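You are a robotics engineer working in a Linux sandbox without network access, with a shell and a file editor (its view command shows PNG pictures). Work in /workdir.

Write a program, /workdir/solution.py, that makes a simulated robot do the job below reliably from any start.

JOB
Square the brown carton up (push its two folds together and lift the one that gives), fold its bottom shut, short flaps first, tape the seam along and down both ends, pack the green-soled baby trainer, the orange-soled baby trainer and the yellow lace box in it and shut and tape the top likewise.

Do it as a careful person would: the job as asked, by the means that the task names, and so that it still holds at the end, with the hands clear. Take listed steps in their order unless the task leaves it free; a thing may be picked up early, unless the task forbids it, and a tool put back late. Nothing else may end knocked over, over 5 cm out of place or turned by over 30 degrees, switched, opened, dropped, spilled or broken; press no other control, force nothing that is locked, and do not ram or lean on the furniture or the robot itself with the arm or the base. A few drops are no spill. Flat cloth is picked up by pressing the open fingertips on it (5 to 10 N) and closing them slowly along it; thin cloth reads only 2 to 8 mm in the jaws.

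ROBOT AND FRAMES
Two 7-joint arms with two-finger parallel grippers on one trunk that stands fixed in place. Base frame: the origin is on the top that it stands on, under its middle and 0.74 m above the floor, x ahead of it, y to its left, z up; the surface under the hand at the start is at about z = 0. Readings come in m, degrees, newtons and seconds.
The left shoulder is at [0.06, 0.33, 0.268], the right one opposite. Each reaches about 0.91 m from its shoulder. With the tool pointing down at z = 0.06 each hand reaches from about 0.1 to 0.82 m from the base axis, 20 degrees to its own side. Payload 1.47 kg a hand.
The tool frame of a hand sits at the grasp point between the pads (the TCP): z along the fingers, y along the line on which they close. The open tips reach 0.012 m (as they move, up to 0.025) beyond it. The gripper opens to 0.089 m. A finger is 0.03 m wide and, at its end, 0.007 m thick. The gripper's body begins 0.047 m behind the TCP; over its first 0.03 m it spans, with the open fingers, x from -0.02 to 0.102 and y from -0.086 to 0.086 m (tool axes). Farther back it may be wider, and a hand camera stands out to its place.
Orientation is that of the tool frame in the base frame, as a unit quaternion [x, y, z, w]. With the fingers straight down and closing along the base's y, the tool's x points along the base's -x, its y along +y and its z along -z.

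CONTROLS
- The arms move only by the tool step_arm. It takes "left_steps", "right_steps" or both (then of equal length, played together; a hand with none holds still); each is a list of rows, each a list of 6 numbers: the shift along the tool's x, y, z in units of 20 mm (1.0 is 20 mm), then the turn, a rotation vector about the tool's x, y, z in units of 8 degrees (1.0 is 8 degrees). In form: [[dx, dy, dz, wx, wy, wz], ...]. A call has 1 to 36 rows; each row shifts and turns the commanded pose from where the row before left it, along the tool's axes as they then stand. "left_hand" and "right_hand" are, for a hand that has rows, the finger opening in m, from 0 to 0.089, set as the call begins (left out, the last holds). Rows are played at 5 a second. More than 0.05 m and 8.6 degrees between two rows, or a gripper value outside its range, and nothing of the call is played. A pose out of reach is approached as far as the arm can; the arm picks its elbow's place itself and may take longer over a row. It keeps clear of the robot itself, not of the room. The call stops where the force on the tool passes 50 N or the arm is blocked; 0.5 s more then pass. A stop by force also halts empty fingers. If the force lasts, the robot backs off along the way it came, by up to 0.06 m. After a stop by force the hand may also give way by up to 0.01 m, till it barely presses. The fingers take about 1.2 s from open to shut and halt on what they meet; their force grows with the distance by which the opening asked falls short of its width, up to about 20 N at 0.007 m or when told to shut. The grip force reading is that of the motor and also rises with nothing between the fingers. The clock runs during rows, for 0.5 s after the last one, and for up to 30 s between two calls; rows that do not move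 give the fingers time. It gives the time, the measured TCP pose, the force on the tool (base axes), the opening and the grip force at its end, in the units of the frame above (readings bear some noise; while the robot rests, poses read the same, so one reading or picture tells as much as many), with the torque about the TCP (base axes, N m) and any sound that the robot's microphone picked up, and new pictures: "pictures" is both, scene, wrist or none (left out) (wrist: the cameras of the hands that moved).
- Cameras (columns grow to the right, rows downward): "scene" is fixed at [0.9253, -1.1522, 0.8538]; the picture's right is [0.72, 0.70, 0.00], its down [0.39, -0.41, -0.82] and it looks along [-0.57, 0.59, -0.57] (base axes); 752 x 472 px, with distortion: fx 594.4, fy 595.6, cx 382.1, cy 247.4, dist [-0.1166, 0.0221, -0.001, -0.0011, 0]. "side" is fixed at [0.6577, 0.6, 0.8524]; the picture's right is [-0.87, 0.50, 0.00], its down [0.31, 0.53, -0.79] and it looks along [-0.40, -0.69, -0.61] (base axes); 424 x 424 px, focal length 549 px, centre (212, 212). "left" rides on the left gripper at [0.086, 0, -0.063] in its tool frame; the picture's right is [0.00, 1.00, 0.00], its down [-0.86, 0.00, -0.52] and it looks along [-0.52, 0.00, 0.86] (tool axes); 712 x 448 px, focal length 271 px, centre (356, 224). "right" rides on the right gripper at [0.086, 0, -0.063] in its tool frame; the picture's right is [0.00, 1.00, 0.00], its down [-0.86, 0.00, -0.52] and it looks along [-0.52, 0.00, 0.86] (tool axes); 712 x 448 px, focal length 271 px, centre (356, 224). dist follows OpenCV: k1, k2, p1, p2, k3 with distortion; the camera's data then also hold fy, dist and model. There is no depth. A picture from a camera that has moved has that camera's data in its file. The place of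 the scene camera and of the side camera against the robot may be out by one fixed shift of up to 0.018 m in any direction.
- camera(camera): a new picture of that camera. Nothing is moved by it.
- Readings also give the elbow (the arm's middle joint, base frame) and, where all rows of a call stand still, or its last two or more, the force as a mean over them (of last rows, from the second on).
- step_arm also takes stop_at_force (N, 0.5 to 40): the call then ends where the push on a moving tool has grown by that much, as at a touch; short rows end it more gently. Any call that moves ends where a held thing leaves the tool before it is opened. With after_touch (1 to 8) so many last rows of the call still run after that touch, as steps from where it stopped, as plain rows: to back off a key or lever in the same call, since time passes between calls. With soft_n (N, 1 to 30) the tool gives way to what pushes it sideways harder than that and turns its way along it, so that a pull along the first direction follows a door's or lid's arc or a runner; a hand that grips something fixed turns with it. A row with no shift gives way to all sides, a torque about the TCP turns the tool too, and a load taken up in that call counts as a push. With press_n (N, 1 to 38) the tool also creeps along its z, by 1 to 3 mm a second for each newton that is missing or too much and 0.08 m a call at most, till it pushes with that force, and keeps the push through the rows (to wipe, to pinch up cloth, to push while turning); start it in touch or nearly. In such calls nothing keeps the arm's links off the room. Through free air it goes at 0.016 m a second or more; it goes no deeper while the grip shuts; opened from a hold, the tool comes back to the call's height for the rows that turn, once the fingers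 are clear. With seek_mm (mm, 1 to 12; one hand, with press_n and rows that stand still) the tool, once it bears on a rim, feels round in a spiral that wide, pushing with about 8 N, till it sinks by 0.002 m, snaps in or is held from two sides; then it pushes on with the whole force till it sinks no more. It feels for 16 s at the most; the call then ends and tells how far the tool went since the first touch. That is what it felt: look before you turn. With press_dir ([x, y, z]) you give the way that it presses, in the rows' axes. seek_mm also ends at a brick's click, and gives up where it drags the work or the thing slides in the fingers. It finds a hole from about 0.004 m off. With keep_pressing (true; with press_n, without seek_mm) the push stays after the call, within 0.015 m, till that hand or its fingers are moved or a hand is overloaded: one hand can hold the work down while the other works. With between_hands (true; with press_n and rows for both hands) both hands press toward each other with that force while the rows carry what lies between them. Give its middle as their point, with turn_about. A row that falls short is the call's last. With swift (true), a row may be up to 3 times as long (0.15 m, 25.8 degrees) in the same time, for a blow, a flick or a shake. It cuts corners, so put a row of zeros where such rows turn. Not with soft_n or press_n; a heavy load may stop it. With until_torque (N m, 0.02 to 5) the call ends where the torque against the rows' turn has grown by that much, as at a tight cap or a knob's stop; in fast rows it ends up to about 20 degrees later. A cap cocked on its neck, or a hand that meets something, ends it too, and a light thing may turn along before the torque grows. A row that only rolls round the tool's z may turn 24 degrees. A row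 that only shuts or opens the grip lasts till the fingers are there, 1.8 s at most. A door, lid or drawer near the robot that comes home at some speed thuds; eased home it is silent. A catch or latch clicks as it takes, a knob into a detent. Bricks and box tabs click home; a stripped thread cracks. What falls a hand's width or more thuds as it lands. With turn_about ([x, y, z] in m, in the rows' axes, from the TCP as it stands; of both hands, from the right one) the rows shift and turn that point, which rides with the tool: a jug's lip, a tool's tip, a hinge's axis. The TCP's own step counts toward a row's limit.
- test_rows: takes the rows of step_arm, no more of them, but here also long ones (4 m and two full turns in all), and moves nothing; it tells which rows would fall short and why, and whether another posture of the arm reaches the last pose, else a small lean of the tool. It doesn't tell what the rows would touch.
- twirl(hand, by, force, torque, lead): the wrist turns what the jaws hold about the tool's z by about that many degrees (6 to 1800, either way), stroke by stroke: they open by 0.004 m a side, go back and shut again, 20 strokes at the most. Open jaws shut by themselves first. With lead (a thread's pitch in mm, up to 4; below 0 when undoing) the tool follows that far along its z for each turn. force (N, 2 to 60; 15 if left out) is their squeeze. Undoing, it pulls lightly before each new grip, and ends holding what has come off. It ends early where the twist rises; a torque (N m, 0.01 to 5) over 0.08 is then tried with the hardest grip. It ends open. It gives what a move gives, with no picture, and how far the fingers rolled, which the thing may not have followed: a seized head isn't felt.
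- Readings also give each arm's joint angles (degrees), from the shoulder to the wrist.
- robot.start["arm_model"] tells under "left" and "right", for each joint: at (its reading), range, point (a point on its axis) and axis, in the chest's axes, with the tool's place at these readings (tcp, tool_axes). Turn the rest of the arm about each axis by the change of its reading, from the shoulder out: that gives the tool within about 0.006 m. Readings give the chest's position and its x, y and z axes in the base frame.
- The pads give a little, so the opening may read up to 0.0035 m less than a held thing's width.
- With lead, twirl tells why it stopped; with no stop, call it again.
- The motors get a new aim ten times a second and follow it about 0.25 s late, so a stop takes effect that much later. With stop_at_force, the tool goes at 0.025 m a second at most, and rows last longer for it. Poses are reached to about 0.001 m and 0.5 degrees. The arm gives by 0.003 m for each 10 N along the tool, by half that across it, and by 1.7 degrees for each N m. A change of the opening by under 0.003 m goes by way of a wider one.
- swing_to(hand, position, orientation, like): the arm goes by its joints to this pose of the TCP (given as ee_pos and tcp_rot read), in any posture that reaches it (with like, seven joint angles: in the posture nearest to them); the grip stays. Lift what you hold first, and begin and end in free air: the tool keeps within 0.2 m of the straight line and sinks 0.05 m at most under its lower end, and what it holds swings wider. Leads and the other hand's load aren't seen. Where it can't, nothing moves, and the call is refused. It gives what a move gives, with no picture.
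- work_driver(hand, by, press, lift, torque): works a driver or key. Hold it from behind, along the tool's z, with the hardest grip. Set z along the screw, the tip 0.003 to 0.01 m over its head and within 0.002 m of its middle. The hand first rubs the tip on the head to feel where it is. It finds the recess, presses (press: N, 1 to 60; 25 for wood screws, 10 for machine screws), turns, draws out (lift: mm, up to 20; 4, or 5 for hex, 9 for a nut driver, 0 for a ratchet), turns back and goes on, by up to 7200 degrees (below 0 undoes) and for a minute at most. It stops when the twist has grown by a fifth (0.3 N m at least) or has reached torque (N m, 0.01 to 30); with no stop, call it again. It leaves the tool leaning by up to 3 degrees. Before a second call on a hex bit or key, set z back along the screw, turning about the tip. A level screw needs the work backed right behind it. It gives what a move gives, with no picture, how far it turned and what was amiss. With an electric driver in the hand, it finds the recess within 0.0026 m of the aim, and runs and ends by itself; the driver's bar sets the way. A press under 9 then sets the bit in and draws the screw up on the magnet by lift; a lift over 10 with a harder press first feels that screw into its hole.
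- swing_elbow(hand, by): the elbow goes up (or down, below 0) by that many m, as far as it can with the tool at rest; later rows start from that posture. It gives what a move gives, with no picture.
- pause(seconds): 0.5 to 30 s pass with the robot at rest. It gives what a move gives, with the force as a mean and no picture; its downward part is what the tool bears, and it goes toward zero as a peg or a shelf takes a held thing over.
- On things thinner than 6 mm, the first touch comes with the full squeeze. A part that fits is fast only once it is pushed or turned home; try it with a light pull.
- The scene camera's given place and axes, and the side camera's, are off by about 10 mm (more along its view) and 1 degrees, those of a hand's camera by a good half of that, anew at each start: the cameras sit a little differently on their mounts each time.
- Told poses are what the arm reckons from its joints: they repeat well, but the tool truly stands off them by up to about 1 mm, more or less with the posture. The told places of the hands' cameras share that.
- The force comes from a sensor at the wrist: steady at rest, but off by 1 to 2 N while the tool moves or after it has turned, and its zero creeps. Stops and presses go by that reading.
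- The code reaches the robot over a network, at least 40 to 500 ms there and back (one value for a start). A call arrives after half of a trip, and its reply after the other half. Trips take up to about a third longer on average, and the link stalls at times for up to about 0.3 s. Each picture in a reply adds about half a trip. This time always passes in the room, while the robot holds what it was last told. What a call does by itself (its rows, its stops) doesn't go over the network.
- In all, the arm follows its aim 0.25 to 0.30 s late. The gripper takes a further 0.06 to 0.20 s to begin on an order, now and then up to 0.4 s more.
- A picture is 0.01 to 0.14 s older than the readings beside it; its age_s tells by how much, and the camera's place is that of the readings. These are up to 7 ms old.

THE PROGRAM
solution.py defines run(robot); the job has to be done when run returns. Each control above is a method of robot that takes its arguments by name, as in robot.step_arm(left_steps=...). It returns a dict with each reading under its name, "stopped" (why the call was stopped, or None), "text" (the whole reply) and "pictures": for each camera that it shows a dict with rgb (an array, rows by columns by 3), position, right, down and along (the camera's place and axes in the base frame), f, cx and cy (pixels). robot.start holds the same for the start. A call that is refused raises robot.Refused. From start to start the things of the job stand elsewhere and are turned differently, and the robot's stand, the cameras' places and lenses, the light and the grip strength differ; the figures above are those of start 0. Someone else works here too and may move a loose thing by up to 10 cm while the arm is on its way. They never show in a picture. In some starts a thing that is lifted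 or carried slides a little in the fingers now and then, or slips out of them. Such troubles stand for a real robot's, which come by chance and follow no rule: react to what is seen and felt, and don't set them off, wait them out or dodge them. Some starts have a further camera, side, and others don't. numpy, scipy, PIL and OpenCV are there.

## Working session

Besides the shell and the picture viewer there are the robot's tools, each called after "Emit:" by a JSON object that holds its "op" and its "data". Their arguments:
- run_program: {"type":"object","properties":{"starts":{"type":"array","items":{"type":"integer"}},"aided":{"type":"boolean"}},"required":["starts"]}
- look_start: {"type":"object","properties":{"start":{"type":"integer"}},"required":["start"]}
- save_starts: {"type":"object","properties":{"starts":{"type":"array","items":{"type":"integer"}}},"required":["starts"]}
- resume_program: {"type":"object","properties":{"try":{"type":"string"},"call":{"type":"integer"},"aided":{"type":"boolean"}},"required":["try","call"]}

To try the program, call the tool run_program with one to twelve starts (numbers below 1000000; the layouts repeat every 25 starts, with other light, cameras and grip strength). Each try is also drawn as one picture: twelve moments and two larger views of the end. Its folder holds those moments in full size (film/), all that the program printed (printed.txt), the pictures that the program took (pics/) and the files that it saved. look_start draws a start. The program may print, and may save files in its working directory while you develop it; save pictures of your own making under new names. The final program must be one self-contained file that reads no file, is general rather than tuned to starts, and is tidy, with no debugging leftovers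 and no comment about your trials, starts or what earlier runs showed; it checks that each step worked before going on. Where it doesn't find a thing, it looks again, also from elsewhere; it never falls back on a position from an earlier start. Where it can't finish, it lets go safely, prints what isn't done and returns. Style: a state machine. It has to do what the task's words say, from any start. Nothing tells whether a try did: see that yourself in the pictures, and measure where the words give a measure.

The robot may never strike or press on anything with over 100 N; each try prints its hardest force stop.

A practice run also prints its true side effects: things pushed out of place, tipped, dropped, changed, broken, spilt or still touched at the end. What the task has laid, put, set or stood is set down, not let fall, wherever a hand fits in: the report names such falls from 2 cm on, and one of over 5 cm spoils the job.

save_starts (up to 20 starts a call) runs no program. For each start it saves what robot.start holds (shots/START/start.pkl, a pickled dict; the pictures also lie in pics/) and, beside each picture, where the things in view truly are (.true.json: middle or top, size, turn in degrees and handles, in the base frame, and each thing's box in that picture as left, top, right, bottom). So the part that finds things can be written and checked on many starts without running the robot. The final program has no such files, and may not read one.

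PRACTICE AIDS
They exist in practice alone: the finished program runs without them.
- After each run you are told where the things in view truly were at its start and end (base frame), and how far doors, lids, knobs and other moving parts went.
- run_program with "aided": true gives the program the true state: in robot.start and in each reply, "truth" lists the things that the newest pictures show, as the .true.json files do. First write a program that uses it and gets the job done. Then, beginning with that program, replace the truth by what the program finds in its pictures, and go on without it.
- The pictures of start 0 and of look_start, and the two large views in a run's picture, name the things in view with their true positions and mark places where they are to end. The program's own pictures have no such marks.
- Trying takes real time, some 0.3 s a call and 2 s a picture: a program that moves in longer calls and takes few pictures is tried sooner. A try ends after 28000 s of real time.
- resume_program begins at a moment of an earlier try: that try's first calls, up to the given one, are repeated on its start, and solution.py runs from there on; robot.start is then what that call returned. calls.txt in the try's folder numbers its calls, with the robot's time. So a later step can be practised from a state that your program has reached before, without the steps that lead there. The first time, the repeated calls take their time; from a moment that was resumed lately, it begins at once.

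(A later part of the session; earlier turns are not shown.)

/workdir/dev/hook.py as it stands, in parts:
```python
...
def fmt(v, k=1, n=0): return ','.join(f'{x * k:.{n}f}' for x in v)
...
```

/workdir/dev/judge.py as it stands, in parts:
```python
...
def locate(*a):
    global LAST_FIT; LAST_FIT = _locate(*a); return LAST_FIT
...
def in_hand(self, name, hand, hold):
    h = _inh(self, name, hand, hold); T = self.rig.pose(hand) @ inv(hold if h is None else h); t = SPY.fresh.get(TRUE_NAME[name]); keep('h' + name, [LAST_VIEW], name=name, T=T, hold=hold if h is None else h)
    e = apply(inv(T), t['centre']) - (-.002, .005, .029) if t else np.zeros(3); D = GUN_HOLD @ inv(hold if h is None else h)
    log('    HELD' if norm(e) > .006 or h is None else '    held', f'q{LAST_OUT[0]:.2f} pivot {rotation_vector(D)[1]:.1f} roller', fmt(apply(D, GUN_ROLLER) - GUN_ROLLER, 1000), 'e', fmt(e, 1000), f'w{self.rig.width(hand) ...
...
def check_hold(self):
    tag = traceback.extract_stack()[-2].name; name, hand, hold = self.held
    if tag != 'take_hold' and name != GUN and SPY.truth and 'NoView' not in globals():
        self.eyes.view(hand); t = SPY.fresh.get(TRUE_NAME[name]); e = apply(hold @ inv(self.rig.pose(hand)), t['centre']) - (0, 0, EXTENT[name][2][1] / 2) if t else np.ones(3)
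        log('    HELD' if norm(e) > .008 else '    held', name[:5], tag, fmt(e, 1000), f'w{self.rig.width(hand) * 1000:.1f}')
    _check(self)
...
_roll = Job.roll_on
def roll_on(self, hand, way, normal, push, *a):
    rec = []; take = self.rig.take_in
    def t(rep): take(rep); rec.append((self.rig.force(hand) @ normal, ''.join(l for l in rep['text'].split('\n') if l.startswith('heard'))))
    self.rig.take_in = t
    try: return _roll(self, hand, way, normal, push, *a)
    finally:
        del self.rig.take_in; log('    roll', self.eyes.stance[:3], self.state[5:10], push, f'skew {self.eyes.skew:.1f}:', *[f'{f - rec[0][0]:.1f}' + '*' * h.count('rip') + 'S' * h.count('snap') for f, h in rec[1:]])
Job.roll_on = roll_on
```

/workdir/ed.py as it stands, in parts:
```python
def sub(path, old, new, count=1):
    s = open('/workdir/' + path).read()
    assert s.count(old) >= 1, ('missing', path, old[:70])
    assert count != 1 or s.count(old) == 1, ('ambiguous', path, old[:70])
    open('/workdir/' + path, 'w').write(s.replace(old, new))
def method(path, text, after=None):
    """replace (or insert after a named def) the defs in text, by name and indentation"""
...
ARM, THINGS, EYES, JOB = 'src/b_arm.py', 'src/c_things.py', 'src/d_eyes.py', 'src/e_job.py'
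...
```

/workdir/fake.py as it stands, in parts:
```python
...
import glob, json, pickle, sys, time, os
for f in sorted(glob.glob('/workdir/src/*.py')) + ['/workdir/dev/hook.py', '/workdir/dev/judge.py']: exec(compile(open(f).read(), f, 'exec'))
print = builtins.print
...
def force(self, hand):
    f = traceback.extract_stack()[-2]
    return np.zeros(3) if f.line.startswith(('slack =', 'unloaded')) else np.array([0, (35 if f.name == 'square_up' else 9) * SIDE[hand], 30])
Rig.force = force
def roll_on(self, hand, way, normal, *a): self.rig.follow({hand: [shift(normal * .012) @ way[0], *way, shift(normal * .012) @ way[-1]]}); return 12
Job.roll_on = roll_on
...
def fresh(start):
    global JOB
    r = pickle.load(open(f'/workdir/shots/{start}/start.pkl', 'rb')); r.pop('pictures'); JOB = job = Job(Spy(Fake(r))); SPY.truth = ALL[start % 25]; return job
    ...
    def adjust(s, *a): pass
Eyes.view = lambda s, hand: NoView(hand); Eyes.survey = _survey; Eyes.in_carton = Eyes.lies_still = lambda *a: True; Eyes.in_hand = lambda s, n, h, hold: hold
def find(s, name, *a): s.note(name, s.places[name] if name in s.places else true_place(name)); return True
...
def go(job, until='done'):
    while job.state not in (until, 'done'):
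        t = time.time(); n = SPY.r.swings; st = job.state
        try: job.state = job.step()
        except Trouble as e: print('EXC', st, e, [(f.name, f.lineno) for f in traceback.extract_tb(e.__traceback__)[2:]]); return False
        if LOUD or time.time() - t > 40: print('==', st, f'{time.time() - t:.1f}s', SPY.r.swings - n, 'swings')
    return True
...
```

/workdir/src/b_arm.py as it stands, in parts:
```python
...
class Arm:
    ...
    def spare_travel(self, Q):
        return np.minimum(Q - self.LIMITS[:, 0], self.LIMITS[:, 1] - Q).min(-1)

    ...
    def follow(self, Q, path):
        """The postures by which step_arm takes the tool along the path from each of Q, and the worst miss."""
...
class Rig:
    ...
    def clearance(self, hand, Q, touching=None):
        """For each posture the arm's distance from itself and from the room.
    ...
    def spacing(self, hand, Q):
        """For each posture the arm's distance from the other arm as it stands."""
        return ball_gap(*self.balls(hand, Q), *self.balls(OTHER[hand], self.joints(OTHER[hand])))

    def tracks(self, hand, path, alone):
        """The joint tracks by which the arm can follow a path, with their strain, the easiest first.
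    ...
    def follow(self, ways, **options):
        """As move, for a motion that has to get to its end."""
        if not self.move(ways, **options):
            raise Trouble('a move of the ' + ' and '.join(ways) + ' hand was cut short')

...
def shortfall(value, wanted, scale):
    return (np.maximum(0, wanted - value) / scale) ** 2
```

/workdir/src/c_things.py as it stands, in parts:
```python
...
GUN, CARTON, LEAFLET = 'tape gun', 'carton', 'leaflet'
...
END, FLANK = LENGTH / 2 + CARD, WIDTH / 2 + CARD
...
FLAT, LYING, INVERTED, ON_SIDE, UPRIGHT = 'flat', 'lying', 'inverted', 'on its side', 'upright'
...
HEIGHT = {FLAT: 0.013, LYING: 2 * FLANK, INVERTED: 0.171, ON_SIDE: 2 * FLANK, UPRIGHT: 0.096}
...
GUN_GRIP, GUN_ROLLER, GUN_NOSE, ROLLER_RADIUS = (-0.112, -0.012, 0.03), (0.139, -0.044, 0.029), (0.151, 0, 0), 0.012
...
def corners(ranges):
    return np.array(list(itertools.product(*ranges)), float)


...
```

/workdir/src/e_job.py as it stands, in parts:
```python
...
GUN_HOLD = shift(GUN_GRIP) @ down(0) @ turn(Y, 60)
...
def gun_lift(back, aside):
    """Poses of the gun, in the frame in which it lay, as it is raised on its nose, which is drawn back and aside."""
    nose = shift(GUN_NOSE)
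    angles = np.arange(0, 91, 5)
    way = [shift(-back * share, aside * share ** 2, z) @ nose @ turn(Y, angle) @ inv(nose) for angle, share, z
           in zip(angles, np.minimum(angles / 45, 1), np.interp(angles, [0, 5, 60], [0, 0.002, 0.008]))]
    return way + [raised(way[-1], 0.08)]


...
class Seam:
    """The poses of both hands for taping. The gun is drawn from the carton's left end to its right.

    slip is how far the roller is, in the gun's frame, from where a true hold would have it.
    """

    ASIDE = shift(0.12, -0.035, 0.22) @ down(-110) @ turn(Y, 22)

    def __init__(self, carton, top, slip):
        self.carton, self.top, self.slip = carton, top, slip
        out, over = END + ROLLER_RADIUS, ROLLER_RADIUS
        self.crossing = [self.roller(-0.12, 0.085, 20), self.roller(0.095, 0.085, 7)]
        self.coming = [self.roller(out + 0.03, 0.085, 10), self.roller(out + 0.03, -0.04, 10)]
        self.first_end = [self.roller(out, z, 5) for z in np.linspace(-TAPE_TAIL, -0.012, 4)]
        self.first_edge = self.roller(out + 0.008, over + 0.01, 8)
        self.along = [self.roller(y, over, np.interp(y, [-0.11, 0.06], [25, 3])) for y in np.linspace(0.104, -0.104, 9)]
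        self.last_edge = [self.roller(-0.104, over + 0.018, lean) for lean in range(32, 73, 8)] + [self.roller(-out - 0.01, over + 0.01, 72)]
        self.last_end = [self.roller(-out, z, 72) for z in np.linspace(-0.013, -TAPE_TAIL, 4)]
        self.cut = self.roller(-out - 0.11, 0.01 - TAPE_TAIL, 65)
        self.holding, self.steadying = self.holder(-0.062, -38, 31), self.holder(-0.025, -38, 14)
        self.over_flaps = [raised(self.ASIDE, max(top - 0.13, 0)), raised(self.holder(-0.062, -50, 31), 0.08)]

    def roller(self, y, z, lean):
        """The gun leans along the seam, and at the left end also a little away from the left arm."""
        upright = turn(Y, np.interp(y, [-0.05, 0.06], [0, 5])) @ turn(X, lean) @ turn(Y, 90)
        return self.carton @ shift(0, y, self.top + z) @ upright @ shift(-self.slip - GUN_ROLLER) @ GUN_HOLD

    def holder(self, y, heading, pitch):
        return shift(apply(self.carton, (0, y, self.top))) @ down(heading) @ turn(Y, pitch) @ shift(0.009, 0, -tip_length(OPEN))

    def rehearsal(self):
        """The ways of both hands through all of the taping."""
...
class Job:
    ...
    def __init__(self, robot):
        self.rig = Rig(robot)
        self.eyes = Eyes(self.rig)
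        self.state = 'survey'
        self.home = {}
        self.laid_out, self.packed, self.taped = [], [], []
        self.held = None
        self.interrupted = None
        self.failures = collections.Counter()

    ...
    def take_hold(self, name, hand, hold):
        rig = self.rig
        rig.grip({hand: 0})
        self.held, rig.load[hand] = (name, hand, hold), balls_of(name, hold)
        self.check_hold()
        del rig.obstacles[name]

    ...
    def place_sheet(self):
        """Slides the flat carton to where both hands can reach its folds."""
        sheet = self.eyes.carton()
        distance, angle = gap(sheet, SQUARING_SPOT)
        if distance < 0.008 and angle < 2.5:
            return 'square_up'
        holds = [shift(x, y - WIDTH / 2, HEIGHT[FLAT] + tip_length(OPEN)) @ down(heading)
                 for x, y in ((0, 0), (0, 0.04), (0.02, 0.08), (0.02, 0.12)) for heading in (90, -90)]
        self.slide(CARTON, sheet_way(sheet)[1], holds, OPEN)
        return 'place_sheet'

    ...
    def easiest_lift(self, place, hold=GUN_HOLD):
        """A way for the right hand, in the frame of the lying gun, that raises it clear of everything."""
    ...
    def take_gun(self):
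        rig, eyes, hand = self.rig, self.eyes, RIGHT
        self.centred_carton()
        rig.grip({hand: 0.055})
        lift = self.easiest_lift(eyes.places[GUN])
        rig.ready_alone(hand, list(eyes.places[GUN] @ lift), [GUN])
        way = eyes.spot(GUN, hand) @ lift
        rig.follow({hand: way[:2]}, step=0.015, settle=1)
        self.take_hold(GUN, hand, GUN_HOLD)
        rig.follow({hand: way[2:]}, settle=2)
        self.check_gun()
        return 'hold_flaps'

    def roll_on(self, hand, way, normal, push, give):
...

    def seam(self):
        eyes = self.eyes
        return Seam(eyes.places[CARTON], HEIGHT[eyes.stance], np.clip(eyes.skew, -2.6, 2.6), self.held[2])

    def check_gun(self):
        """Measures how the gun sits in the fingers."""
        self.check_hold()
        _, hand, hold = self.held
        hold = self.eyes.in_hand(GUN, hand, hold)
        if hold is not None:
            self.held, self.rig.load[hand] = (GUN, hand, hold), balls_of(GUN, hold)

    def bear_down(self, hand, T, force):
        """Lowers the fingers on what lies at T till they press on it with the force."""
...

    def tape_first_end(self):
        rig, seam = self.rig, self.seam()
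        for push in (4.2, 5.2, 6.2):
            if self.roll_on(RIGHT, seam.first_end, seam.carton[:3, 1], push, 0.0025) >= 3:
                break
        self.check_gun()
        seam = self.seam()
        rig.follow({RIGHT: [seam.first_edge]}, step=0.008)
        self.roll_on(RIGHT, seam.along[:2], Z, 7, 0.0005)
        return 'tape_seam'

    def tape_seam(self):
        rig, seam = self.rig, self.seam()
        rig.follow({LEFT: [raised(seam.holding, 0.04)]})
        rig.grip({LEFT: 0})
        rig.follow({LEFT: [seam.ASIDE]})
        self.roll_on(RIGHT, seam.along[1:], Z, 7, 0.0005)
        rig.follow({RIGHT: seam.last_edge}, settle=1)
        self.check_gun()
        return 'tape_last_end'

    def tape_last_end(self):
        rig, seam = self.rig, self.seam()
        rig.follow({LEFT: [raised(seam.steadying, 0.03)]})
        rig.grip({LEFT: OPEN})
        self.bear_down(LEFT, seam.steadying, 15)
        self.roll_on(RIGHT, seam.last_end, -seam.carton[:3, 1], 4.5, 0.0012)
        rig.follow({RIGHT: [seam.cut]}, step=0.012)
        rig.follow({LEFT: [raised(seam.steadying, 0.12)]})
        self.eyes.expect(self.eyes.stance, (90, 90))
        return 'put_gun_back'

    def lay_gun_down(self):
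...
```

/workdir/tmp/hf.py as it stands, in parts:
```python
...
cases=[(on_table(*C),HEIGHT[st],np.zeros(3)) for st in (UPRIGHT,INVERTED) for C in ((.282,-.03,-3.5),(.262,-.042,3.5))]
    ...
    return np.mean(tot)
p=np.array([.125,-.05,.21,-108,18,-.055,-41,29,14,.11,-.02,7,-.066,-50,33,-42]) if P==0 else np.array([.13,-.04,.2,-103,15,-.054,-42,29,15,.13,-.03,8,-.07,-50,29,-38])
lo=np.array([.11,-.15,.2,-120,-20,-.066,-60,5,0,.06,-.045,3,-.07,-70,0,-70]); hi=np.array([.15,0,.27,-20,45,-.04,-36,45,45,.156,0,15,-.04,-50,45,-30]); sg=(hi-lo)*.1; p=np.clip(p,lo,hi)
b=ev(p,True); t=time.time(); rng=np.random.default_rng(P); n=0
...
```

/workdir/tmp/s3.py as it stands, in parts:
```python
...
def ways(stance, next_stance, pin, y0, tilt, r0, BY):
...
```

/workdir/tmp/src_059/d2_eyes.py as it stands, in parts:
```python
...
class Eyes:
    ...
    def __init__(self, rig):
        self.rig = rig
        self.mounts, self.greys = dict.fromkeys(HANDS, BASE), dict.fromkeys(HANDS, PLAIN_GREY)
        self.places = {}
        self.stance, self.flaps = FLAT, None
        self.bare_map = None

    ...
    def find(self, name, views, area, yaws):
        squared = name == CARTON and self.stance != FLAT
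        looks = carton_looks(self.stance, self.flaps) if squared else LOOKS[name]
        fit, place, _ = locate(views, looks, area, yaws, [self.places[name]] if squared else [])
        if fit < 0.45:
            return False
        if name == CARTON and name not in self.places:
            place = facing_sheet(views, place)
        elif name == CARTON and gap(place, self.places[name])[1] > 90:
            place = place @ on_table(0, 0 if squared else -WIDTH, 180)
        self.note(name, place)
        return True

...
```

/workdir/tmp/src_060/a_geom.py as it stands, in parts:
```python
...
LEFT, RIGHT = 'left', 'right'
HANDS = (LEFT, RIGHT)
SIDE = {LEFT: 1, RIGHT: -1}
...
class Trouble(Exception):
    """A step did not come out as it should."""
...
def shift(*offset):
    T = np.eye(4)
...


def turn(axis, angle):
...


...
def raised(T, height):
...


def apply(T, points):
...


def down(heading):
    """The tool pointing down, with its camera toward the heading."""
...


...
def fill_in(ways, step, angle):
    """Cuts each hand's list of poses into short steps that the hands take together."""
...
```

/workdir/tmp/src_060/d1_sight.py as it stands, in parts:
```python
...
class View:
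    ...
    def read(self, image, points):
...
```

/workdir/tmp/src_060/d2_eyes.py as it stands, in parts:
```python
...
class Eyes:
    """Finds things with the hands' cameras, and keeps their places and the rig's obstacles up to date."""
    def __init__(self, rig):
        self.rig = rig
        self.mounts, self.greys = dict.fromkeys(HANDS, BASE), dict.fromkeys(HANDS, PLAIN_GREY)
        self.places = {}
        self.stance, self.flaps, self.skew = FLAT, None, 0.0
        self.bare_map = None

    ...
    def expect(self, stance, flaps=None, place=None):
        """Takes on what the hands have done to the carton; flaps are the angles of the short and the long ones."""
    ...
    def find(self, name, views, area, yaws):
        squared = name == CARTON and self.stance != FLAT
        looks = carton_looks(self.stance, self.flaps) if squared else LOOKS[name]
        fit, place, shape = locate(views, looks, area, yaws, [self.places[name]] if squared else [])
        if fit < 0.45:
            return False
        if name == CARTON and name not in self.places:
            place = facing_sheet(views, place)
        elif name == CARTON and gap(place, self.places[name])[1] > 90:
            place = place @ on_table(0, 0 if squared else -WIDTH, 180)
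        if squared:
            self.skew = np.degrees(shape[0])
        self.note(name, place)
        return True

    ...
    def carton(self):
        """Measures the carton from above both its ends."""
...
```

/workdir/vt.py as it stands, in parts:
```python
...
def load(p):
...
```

```bash
cd /workdir && (head -4 tmp/hf.py | sed 's/^P=.*//'; cat <<'EOF'
for tilt in (0,2,3.5,5):
  def roller(self,y,z,lean):
    return self.carton @ shift(0, y, self.top + z) @ turn(Y, np.interp(y, [-0.05, 0.06], [0, tilt])) @ turn(X, lean) @ turn(Y, 90) @ shift(-self.slip - GUN_ROLLER) @ GUN_HOLD
  Seam.roller=roller
  for c in cases:
    w=fill_in(Seam(*c).rehearsal(),.03,8)[RIGHT]; o=[]
    for st,Q in rig.tracks(RIGHT,w,False):
        a,b=(d.min() for d in rig.clearance(RIGHT,Q,[CARTON])); o.append((st+shortfall(a,.072,.006)+shortfall(b,.025,.007),st,a*1e3,b*1e3,rig.arms[RIGHT].spare_travel(Q).min(),Q[:,3].min(),*Q[0]))
    o.sort(); print(tilt,fmt(c[0][:2,3],1000),c[1],len(o),[fmt(k) for k in o[:2]])
EOF
) | python3 -
```

```text
0 282,-30 0.096 38 ['0,0,92,61,47,69,-12,-24,12,109,28,124,5', '0,0,98,61,46,69,3,-24,1,110,25,121,10']
0 262,-42 0.096 40 ['0,0,90,25,52,74,-7,-22,9,107,23,125,0', '0,0,92,25,52,74,9,-21,-3,107,21,123,5']
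0 282,-30 0.171 36 ['1,1,78,102,37,34,1,-18,2,92,29,132,15', '1,1,72,92,37,34,-17,-19,15,92,31,135,10']
0 262,-42 0.171 36 ['0,0,73,79,44,46,10,-16,-4,89,25,134,10', '1,1,83,79,48,45,45,-19,-29,91,20,130,20']
2 282,-30 0.096 38 ['0,0,92,61,47,66,-12,-24,12,109,28,124,5', '0,0,98,61,46,66,3,-24,1,110,25,121,10']
2 262,-42 0.096 34 ['0,0,90,25,52,71,-7,-22,9,107,23,125,0', '0,0,92,25,52,71,9,-21,-3,107,21,123,5']
2 282,-30 0.171 25 ['1,1,82,102,34,31,19,-19,-11,93,26,130,20', '1,1,83,102,38,35,35,-21,-22,94,24,127,25']
2 262,-42 0.171 36 ['0,0,73,79,44,41,10,-16,-4,89,25,134,10', '1,1,81,79,42,39,45,-19,-29,91,20,130,20']
3.5 282,-30 0.096 36 ['0,0,92,61,47,64,-12,-24,12,109,28,124,5', '0,0,98,61,46,64,3,-24,1,110,25,121,10']
3.5 262,-42 0.096 38 ['0,0,90,25,52,69,-7,-22,9,107,23,125,0', '0,0,92,25,52,69,9,-21,-3,107,21,123,5']
3.5 282,-30 0.171 1 ['0,0,72,79,37,34,-17,-19,15,92,31,135,10']
3.5 262,-42 0.171 36 ['1,1,73,79,38,35,10,-16,-4,89,25,134,10', '1,1,77,79,36,33,45,-19,-29,91,20,130,20']
5 282,-30 0.096 36 ['0,0,92,61,47,62,-12,-24,12,109,28,124,5', '0,0,98,61,46,61,3,-24,1,110,25,121,10']
5 262,-42 0.096 39 ['0,0,90,25,52,67,-7,-22,9,107,23,125,0', '0,0,86,25,51,67,-22,-23,20,106,25,127,-5']
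5 282,-30 0.171 0 []
5 262,-42 0.171 8 ['1,1,73,79,29,26,10,-16,-4,89,25,134,10', '1,1,74,79,26,23,29,-17,-18,90,23,132,15']
```

```bash
cd /workdir && python3 - <<'EOF'
from ed import *
sub(JOB,"np.interp(y, [-0.05, 0.06], [0, 5])","np.interp(y, [-0.05, 0.06], [0, 3])")
sub(JOB,"""[self.roller(-0.12, 0.085, 20), self.roller(0.095, 0.085, 7)]""","""[self.roller(-0.12, 0.085, 20), self.roller(0.11, 0.085, 10)]""")
sub(JOB,"""[self.roller(out + 0.03, 0.085, 10), self.roller(out + 0.03, -0.04, 10)]""","""[self.roller(out + 0.02, 0.075, 12), self.roller(out + 0.03, -0.04, 6)]""")
EOF
(head -4 tmp/hf.py | sed 's/^P=.*//'; cat <<'EOF'
for sl in (0,-.015,-.03):
  for c in cases[2:]:
    w=fill_in(Seam(*c[:2],np.array([0,0,sl])).rehearsal(),.03,8)[RIGHT]; o=[]
    for st,Q in rig.tracks(RIGHT,w,False):
        a,b=(d.min() for d in rig.clearance(RIGHT,Q,[CARTON])); o.append((st+shortfall(a,.072,.006)+shortfall(b,.025,.007),st,a*1e3,b*1e3,rig.arms[RIGHT].spare_travel(Q).min(),Q[:,3].min(),Q[:,3].argmin(),*Q[0]))
    o.sort(); print(sl,fmt(c[0][:2,3],1000),c[1],len(o),[fmt(k) for k in o[:2]])
EOF
) | python3 - ; sed -i 's/.11,-.02,7,/.11,-.02,10,/; s/.13,-.03,8,/.13,-.03,12,/; s/-.045,3,/-.045,9,/' tmp/hf.py; ./par tmp/hf.py
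```

```text
0 282,-30 0.171 33 ['0,0,72,93,43,50,8,-17,-19,15,92,31,135,10', '0,0,78,102,46,49,8,1,-18,2,92,29,132,15']
0 262,-42 0.171 36 ['0,0,73,79,44,54,10,10,-16,-4,89,25,134,10', '0,0,83,79,48,53,8,45,-19,-29,91,20,130,20']
-0.015 282,-30 0.171 33 ['0,0,79,89,46,43,8,2,-16,1,90,28,132,15', '0,0,73,89,43,44,10,-19,-16,16,89,31,135,10']
-0.015 262,-42 0.171 38 ['0,0,73,66,44,49,10,12,-13,-6,87,24,134,10', '0,0,80,66,46,47,9,51,-17,-35,88,20,130,20']
-0.03 282,-30 0.171 30 ['1,1,79,75,36,33,10,3,-13,-0,87,28,132,15', '1,1,73,75,37,34,8,-22,-14,19,87,30,134,10']
-0.03 262,-42 0.171 36 ['0,0,72,52,43,42,9,14,-10,-8,84,24,134,10', '1,0,69,52,42,43,8,-16,-10,17,83,27,136,5']
    3,52,28,9,18,73,26,31,24   27,-40,37,136,39,69,-60
    13,37,16,11,17,75,12,32,26   27,-40,37,136,39,69,-60
    1,52,29,27,11,85,28,24,26   27,-40,37,136,39,69,-60
    10,34,17,28,11,89,17,24,28   27,-40,37,136,39,69,-60
191 4.281041763475576 [   0.129   -0.042    0.209 -100.768   21.659   -0.049  -42.505   26.633   13.41     0.12    -0.02    10.38    -0.064  -50.      33.901  -34.911]
    3,48,29,11,18,73,37,31,25   30,-44,34,141,41,65,-55
    7,37,29,13,17,75,22,31,27   30,-44,34,141,41,65,-55
    1,48,30,28,11,87,39,36,29   30,-44,34,141,41,65,-55
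    6,34,30,29,12,87,26,36,28   30,-44,34,141,41,65,-55
    3,50,29,7,17,73,27,32,6   26,-41,38,137,37,70,-55
    11,32,17,9,15,75,18,33,25   26,-41,38,137,37,70,-55
    1,50,30,25,10,84,27,25,6   26,-41,38,137,37,70,-55
    9,30,18,26,11,87,22,25,28   26,-41,38,137,37,70,-55
188 4.085655630689591 [  0.132  -0.029   0.201 -92.445  17.6    -0.055 -42.419  29.     17.787   0.136  -0.029  10.185  -0.07  -50.623  35.556 -31.958]
    3,51,29,6,16,71,35,32,9   29,-45,35,141,37,67,-45
    7,38,28,8,15,73,22,32,24   29,-45,35,141,37,67,-45
    1,51,30,24,10,83,35,3,9   29,-45,35,141,37,67,-45
    5,35,29,25,10,83,26,3,29   29,-45,35,141,37,67,-45
```

```bash
cd /workdir && cat ed.py | head -40; python3 - <<'EOF'
from ed import *
sub(JOB,"shift(0.12, -0.035, 0.22) @ down(-110) @ turn(Y, 22)","shift(0.131, -0.036, 0.205) @ down(-97) @ turn(Y, 20)")
sub(JOB,"self.roller(0.11, 0.085, 10)]","self.roller(0.125, 0.085, 10)]")
sub(JOB,"self.holder(-0.062, -38, 31), self.holder(-0.025, -38, 14)","self.holder(-0.056, -42, 28), self.holder(-0.025, -35, 15)")
sub(JOB,"[raised(self.ASIDE, max(top - 0.13, 0)), raised(self.holder(-0.062, -50, 31), 0.08)]","[raised(self.ASIDE, max(top - 0.11, 0)), raised(self.holder(-0.068, -50, 35), 0.083)]")
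sub(JOB,"np.interp(angles, [0, 5, 60], [0, 0.002, 0.008])","np.interp(angles, [0, 5, 45, 70, 90], [0, 0.002, 0, 0, 0.008])")
method(JOB,'''    def roll_on(self, way, normal, push, give):
        """Rolls the gun along the way, pushing against the normal; returns how often tape was heard to come off the roll.

        give is the hand's yield in m/N.
        """
        rig, ahead = self.rig, list(way)
        rig.follow({RIGHT: [shift(normal * 0.012) @ way[0]]}, step=0.012, settle=4)
        rig.sounds.clear()
        unloaded, depth, deepest = rig.force(RIGHT), -0.004, 0.012 + push * give
        while ahead:
            rig.follow({RIGHT: [shift(-normal * depth) @ ahead[0]]}, step=0.004, settle=3)
            lack = push - (rig.force(RIGHT) - unloaded) @ normal
            if len(ahead) < len(way) or lack < 0.1 * push or depth == deepest:
                ahead.pop(0)
            depth = min(depth + 0.7 * lack * give, deepest)
        rig.follow({RIGHT: [shift(normal * max(deepest - depth, 0.01)) @ way[-1]]}, step=0.006)
        return rig.sounds.count('rip')
''')
method(JOB,'''    def tape(self, way, normal, push, give, rips):
        """Tape only takes with the roller on the seam, so a stroke with too few rips is made again to either side."""
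        for aside in self.aside + np.array([0, 0.011, -0.011]):
            if self.roll_on([shift(aside, 0, 0) @ T for T in way], normal, push, give) >= rips:
                self.aside = aside
                return
        raise Trouble('the tape does not take')
''',after='roll_on')
method(JOB,'''    def seam(self):
        return Seam(self.eyes.places[CARTON], HEIGHT[self.eyes.stance], self.slip)
''')
method(JOB,'''    def check_gun(self):
        """Measures how far the roller is out of place because the gun has slid or turned in the fingers."""
        self.check_hold()
        hold = self.eyes.in_hand(*self.held)
        if hold is not None:
            self.slip = apply(GUN_HOLD @ inv(hold), GUN_ROLLER) - GUN_ROLLER
        if norm(self.slip) > 0.03:
            raise Trouble('the tape gun sits badly in the fingers')
''')
method(JOB,'''    def tape_first_end(self):
        seam = self.seam()
        self.tape(seam.first_end, seam.carton[:3, 1], push=4.7, give=0.0025, rips=2)
        self.rig.follow({RIGHT: [seam.first_edge]}, step=0.008)
        self.tape(seam.along[:2], Z, push=7, give=0.0005, rips=1)
        self.eyes.expect(self.eyes.stance, (90, 90))
        return 'tape_seam'
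''')
sub(JOB,'''        self.roll_on(RIGHT, seam.along[1:], Z, 7, 0.0005)
        rig.follow({RIGHT: seam.last_edge}, settle=1)
        self.check_gun()
''','''        self.tape(seam.along[1:], Z, push=7, give=0.0005, rips=9)
        rig.follow({RIGHT: seam.last_edge})
        self.check_hold()
''')
sub(JOB,"self.roll_on(RIGHT, seam.last_end, -seam.carton[:3, 1], 4.5, 0.0012)","self.tape(seam.last_end, -seam.carton[:3, 1], push=4.7, give=0.0012, rips=2)")
sub(JOB,'''        rig.follow({LEFT: [raised(seam.steadying, 0.12)]})
        self.eyes.expect(self.eyes.stance, (90, 90))
''','''        rig.follow({LEFT: [raised(seam.steadying, 0.12)]})
        if 'snap' not in rig.sounds:
            raise Trouble('the tape is not cut')
''')
sub(JOB,'''        self.check_gun()
        way = list(place @ self.easiest_lift(place, self.held[2]))[::-1]
''','''        way = list(place @ self.easiest_lift(place, shift(-self.slip[0], 0, 0) @ GUN_HOLD))[::-1]
''')
sub(JOB,'''        self.take_hold(GUN, hand, GUN_HOLD)
''','''        self.take_hold(GUN, hand, GUN_HOLD)
        self.slip, self.aside = np.zeros(3), 0.0
''')
sub(JOB,'''        self.held = None
        self.interrupted = None
''','''        self.held, self.slip, self.aside = None, np.zeros(3), 0.0
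        self.interrupted = None
''')
sub(JOB,'''        self.eyes.carton()
        self.taped.append''','''        if not self.eyes.seam_taped():
            raise Trouble('the tape does not run along the seam and down both ends')
        self.taped.append''')
sub(EYES,"self.stance, self.flaps, self.skew = FLAT, None, 0.0","self.stance, self.flaps = FLAT, None")
sub(EYES,'''        if squared:
            self.skew = np.degrees(shape[0])
''','')
sub(EYES,"fit, place, shape = locate(","fit, place, _ = locate(")
method(EYES,'''    def seam_taped(self):
        """Whether the carton is redder on the seam, and down both ends, than beside it."""
        top = raised(self.carton(), HEIGHT[self.stance])

        def redness(view, run, aside):
            """The tint at a run from the middle, measured along the tape's way, this far to both sides."""
            x, run, _ = corners((np.add.outer((-aside, aside), (-0.004, 0, 0.004)).ravel(), run + np.array([-0.004, 0, 0.004]), [0])).T
            points = apply(top, np.c_[x, SIDE[view.hand] * np.minimum(run, END), np.minimum(END - run, 0)])
            return np.median(view.read((view.rgb[..., 0] + 1.0) / (view.rgb[..., 1] + 1.0), points))

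        return all(redness(view, run, 0.011) > 1.045 * redness(view, run, 0.04)
                   for view in map(self.view, HANDS) for run in (0.01, 0.03, 0.05, 0.07, 0.09, END + 0.022, END + 0.037))
''',after='carton')
sub('dev/judge.py',"def roll_on(self, hand, way, normal, push, *a):","def roll_on(self, way, normal, push, *a):\n    hand = RIGHT")
sub('dev/judge.py',"_roll(self, hand, way,","_roll(self, way,")
sub('dev/judge.py',"f'skew {self.eyes.skew:.1f}:'","':'")
sub('fake.py',"def roll_on(self, hand, way, normal, *a): self.rig.follow({hand:","def roll_on(self, way, normal, *a): self.rig.sounds.append('snap'); self.rig.follow({RIGHT:")
sub('fake.py',"Eyes.in_carton = Eyes.lies_still","Eyes.seam_taped = lambda s: s.carton() is not None; Eyes.in_carton = Eyes.lies_still")
EOF
cat > tmp/opts.py <<'EOF'
exec(open('fake.py').read())
def options(rig,hand,way,touching=(CARTON,),n=6,alone=True):
    w=fill_in({hand:way},.03,8)[hand]; o=[]
    for st,Q in rig.tracks(hand,w,alone):
        cl=rig.clearance(hand,Q,touching); a,b=(d.min() for d in cl); m=rig.spacing(hand,Q).min()
        o.append((10*(st+shortfall(a,.072,.006)+shortfall(b,.025,.007)+shortfall(m,.06,.011)),st*10,a*1e3,cl[0].argmin(),b*1e3,cl[1].argmin(),m*1e3,rig.arms[hand].spare_travel(Q).min(),*Q[0]))
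    for k in sorted(o)[:n]: print('   c10,st10,own,i,room,i,mut,lim',fmt(k[:8]),' q',fmt(k[8:]))
EOF
(cat tmp/opts.py; cat <<'EOF'
job=fresh(13); go(job,'fold_last_flap'); rig=job.rig; pickle.dump(0,open('/dev/null','wb'))
def ready(ways,t=()): options(rig,RIGHT,ways[RIGHT],n=12); raise Trouble()
rig.ready=ready; print(); go(job)
EOF
) | python3 -
```

```text
def sub(path, old, new, count=1):
    s = open('/workdir/' + path).read()
    assert s.count(old) >= 1, ('missing', path, old[:70])
    assert count != 1 or s.count(old) == 1, ('ambiguous', path, old[:70])
    open('/workdir/' + path, 'w').write(s.replace(old, new))
def method(path, text, after=None):
    """replace (or insert after a named def) the defs in text, by name and indentation"""
    import re
    s = open('/workdir/' + path).read(); text = text.strip('\n'); ind = len(text) - len(text.lstrip(' '))
    def span(name):
        m = list(re.finditer(r'^%sdef %s\(' % (' ' * ind, name), s, re.M))
        if not m: return None
        assert len(m) == 1, name
        e = re.search(r'\n+(?= {0,%d}\S)|\n*\Z' % ind, s[m[0].end():]); return m[0].start(), m[0].end() + e.start()
    for part in re.split(r'\n+(?=%sdef )' % (' ' * ind), text):
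        name = re.match(r' *def (\w+)', part)[1]; sp = span(name)
        if sp: s = s[:sp[0]] + part + s[sp[1]:]
        else: e = span(after)[1]; s = s[:e] + ('\n\n' if ind else '\n\n\n') + part + s[e:]
        after = name
    open('/workdir/' + path, 'w').write(s)
def drop(path, name, ind=4):
    import re
    s = open('/workdir/' + path).read(); m = re.search(r'^%sdef %s\(' % (' ' * ind, name), s, re.M)
    e = re.search(r'\n+(?= {0,%d}\S)|\n*\Z' % ind, s[m.end():]); open('/workdir/' + path, 'w').write(s[:m.start()].rstrip('\n') + s[m.end() + e.start():])
ARM, THINGS, EYES, JOB = 'src/b_arm.py', 'src/c_things.py', 'src/d_eyes.py', 'src/e_job.py'
SIGHT='src/d1_sight.py'; EYES='src/d2_eyes.py'
oRp-15>31,33,0 gRp-0>31,25,180 lRp-30>32,17,-180 lLp-8oLp-18gLp20
   c10,st10,own,i,room,i,mut,lim 68,63,68,3,90,0,57,10  q 127,-83,-43,163,-63,75,-155
   c10,st10,own,i,room,i,mut,lim 79,66,65,3,90,0,57,9  q 118,-76,-39,164,-57,66,-160
   c10,st10,own,i,room,i,mut,lim 82,80,69,3,63,19,57,9  q 138,-93,-44,162,-69,88,-150
   c10,st10,own,i,room,i,mut,lim 92,91,81,3,90,0,57,26  q 4,-42,36,146,-130,-54,-80
   c10,st10,own,i,room,i,mut,lim 92,91,89,3,90,0,57,27  q 10,-39,33,145,-135,-51,-75
   c10,st10,own,i,room,i,mut,lim 92,91,73,3,90,0,57,25  q -2,-46,39,147,-126,-58,-85
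   c10,st10,own,i,room,i,mut,lim 92,91,95,3,90,0,57,28  q 16,-36,30,144,-139,-48,-70
   c10,st10,own,i,room,i,mut,lim 92,91,101,3,90,0,57,29  q 22,-34,26,143,-144,-46,-65
   c10,st10,own,i,room,i,mut,lim 92,92,107,3,90,0,57,27  q 28,-33,23,143,-148,-44,-60
   c10,st10,own,i,room,i,mut,lim 93,92,113,3,90,0,57,23  q 34,-31,20,142,-152,-43,-55
   c10,st10,own,i,room,i,mut,lim 96,96,116,3,89,0,57,19  q 40,-30,17,141,-156,-42,-50
   c10,st10,own,i,room,i,mut,lim 98,98,115,3,41,0,57,22  q 107,-32,-21,142,153,-43,10
EXC fold_last_flap  [('fold_last_flap', 632), ('ready', 9)]
```

```bash
cd /workdir && python3 - <<'EOF'
import pickle,glob
for d in sorted(glob.glob('/workdir/runs/060*')):
    fs=sorted(glob.glob(d+'/mem_*'))
    for a,f in zip(fs,fs[1:]):
        if 'fold_last' in a: r=pickle.load(open(f,'rb'))['reply']; print(f[-28:],[round(x) for x in r['right_joint angles']])
EOF
R=060 S="8" N=30 ./lg "EXC|SEE|HELD|thud|==|force|block" | head -60
```

```text
tart11/mem_0509_take_gun.pkl [4, -39, 20, 147, -139, -56, -88]
tart13/mem_0513_take_gun.pkl [4, -39, 21, 147, -139, -56, -88]
tart19/mem_0662_take_gun.pkl [4, -37, 21, 146, -139, -55, -88]
start2/mem_0637_take_gun.pkl [-1, -38, 23, 146, -137, -57, -91]
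tart22/mem_0571_take_gun.pkl [1, -39, 22, 147, -137, -57, -92]
# runs/060_start8
    SEE orange  NO s0.47 q0.35 e 0,0,0  
EXC ['clear_bench', 'set_aside', 'pick', 'grasp', 'spot'] the orange-soled trainer is not where it was
== back_off t=215 call 122
== free_hands t=221 call 123
== weigh_up t=221 call 123
== look_again t=221 call 123
    SEE orange  247,226 -52 s0.52 q0.56 e 11,6,-3  
== clear_bench t=244 call 142
    SEE orange  NO s0.51 q0.33 e 0,0,0  
EXC ['clear_bench', 'set_aside', 'pick', 'grasp', 'spot'] the orange-soled trainer is not where it was
== back_off t=258 call 147
== free_hands t=265 call 148
== weigh_up t=265 call 148
== look_again t=265 call 148
    SEE orange  247,227 -52 s0.52 q0.56 e 10,7,-3  
== clear_bench t=287 call 167
    SEE orange  NO s0.49 q0.37 e 0,0,0  
EXC ['clear_bench', 'set_aside', 'pick', 'grasp', 'spot'] the orange-soled trainer is not where it was
== back_off t=302 call 172
== free_hands t=309 call 173
== weigh_up t=309 call 173
== look_again t=309 call 173
    SEE orange  246,225 -52 s0.53 q0.54 e 11,5,-3  
== clear_bench t=332 call 192
    SEE orange  NO s0.49 q0.34 e 0,0,0  
EXC ['clear_bench', 'set_aside', 'pick', 'grasp', 'spot'] the orange-soled trainer is not where it was
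== back_off t=346 call 197
== free_hands t=353 call 198
== weigh_up t=353 call 198
== give_up t=353 call 198
```

```bash
cd /workdir && head -62 runs/060_start8/log.txt | cut -c1-200
```

```text
== survey t=0 call 0
    see carton flat 126,-147 0 s0.84 q0.90 e -0,-2,0  
    see tape g  164,-582 10 s0.94 q0.98 e 3,-6,0  
    see lace b  47,155 -69 s0.93 q0.91 e 1,-2,1  
    see orange  141,176 98 s0.70 q0.97 e -2,1,0  
    see green-  273,215 -157 s0.82 q0.89 e 1,2,1  
    see leaflet 5,-2,0
== clear_bench t=32 call 22
  23 st l 309,352,358 F 4,-4,-4 w66 | 
  27 st l 284,220,144 F 5,-4,-4 w66 | 
    see green-  272,218 -159 s0.73 q0.77 e 1,-0,-1  
  29 st l 282,222,86 F 0,0,1 w66 | 
    SEE still green- False q0.30 d5 a3 e 1,-0,-1
  31 st l 283,222,44 F 0,-0,0 w66 | 
    SEE still green- False q0.52 d17 a19 e 1,-0,-1
  33 st l 283,223,45 F 0,2,3 w40 | 
  34 st l 283,222,144 F 0,0,-1 w40 | 
    held green pick -2,2,-0 w40.1
  38 st l 322,370,144 F 0,-0,-1 w40 | 
    held green lower -1,2,-1 w40.1
  40 st l 322,370,56 F -0,0,-1 w40 | 
  41 st l 322,370,46 F 0,0,0 w40 |  touch
  42 st l 322,370,46 F 0,0,0 w66 | 
  43 st l 322,370,144 F 0,0,-0 w66 | 
    see green-  310,368 -180 s0.69 q0.74 e 2,0,0  
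  45 st l 322,370,144 F 0,0,-0 w66 | 
== clear_bench t=72 call 45
  46 st r 308,-352,358 F 0,0,0 w66 | 
  51 st r 143,164,144 F -0,-0,-0 w66 | 
    see orange  141,178 98 s0.68 q0.85 e 0,-0,-0  
  53 st r 144,166,86 F 0,-0,-0 w66 | 
    SEE still orange False q0.70 d65 a2 e 69,-22,-2
EXC ['clear_bench', 'set_aside', 'pick', 'grasp'] the orange-soled trainer is not where it was
== back_off t=90 call 54
  55 st r 144,140,217 F 0,-0,0 w66 | 
== free_hands t=96 call 55
== weigh_up t=96 call 55
== look_again t=96 call 55
    see carton flat 126,-147 0 s0.82 q0.86 e -0,-2,0  
    see tape g  164,-580 11 s0.94 q0.99 e 3,-5,1  
    see lace b  48,155 -70 s0.90 q0.91 e 2,-0,0  
    see orange  133,105 99 s0.71 q0.94 e -2,-1,-1  
    see green-  310,364 -178 s0.79 q0.87 e 2,4,2  
    see leaflet 5,49,1
== clear_bench t=126 call 77
  83 st r 134,93,144 F 0,1,-0 w66 | 
    see orange  132,108 100 s0.63 q0.83 e 1,0,0  
  85 st r 134,96,86 F -0,0,0 w66 | 
    see still orange True q0.62 d3 a0 e 1,0,0
  87 st r 134,96,44 F -0,-0,0 w66 | 
    see still orange True q0.36 d4 a2 e 1,0,0
  89 st r 134,96,45 F 0,0,0 w41 | 
  90 st r 221,96,165 F 0,0,-1 w41 | 
    held orang pick -1,1,0 w40.9
  92 sw r 296,278,145 F 0,0,0 w0 |  stopped (right hand): the held thing left the tool; the commanded pose is now the measured one
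EXC ['clear_bench', 'set_aside', 'lay_down', 'ready_alone', 'ready', '<genexpr>', 'travel', '<genexpr>', 'swing'] the right arm was stopped on its way
== back_off t=161 call 92
  93 st r 298,278,256 F 0,0,0 w0 |  right hand out of reach, approached as far as the arm can: row 24 (row 24: the arm is stretched; short by 0.005 m and 0.0 degrees)
== free_hands t=167 call 93
  94 st r 298,278,256 F 0,0,0 w88 | 
== weigh_up t=169 call 94
== look_again t=169 call 94
```

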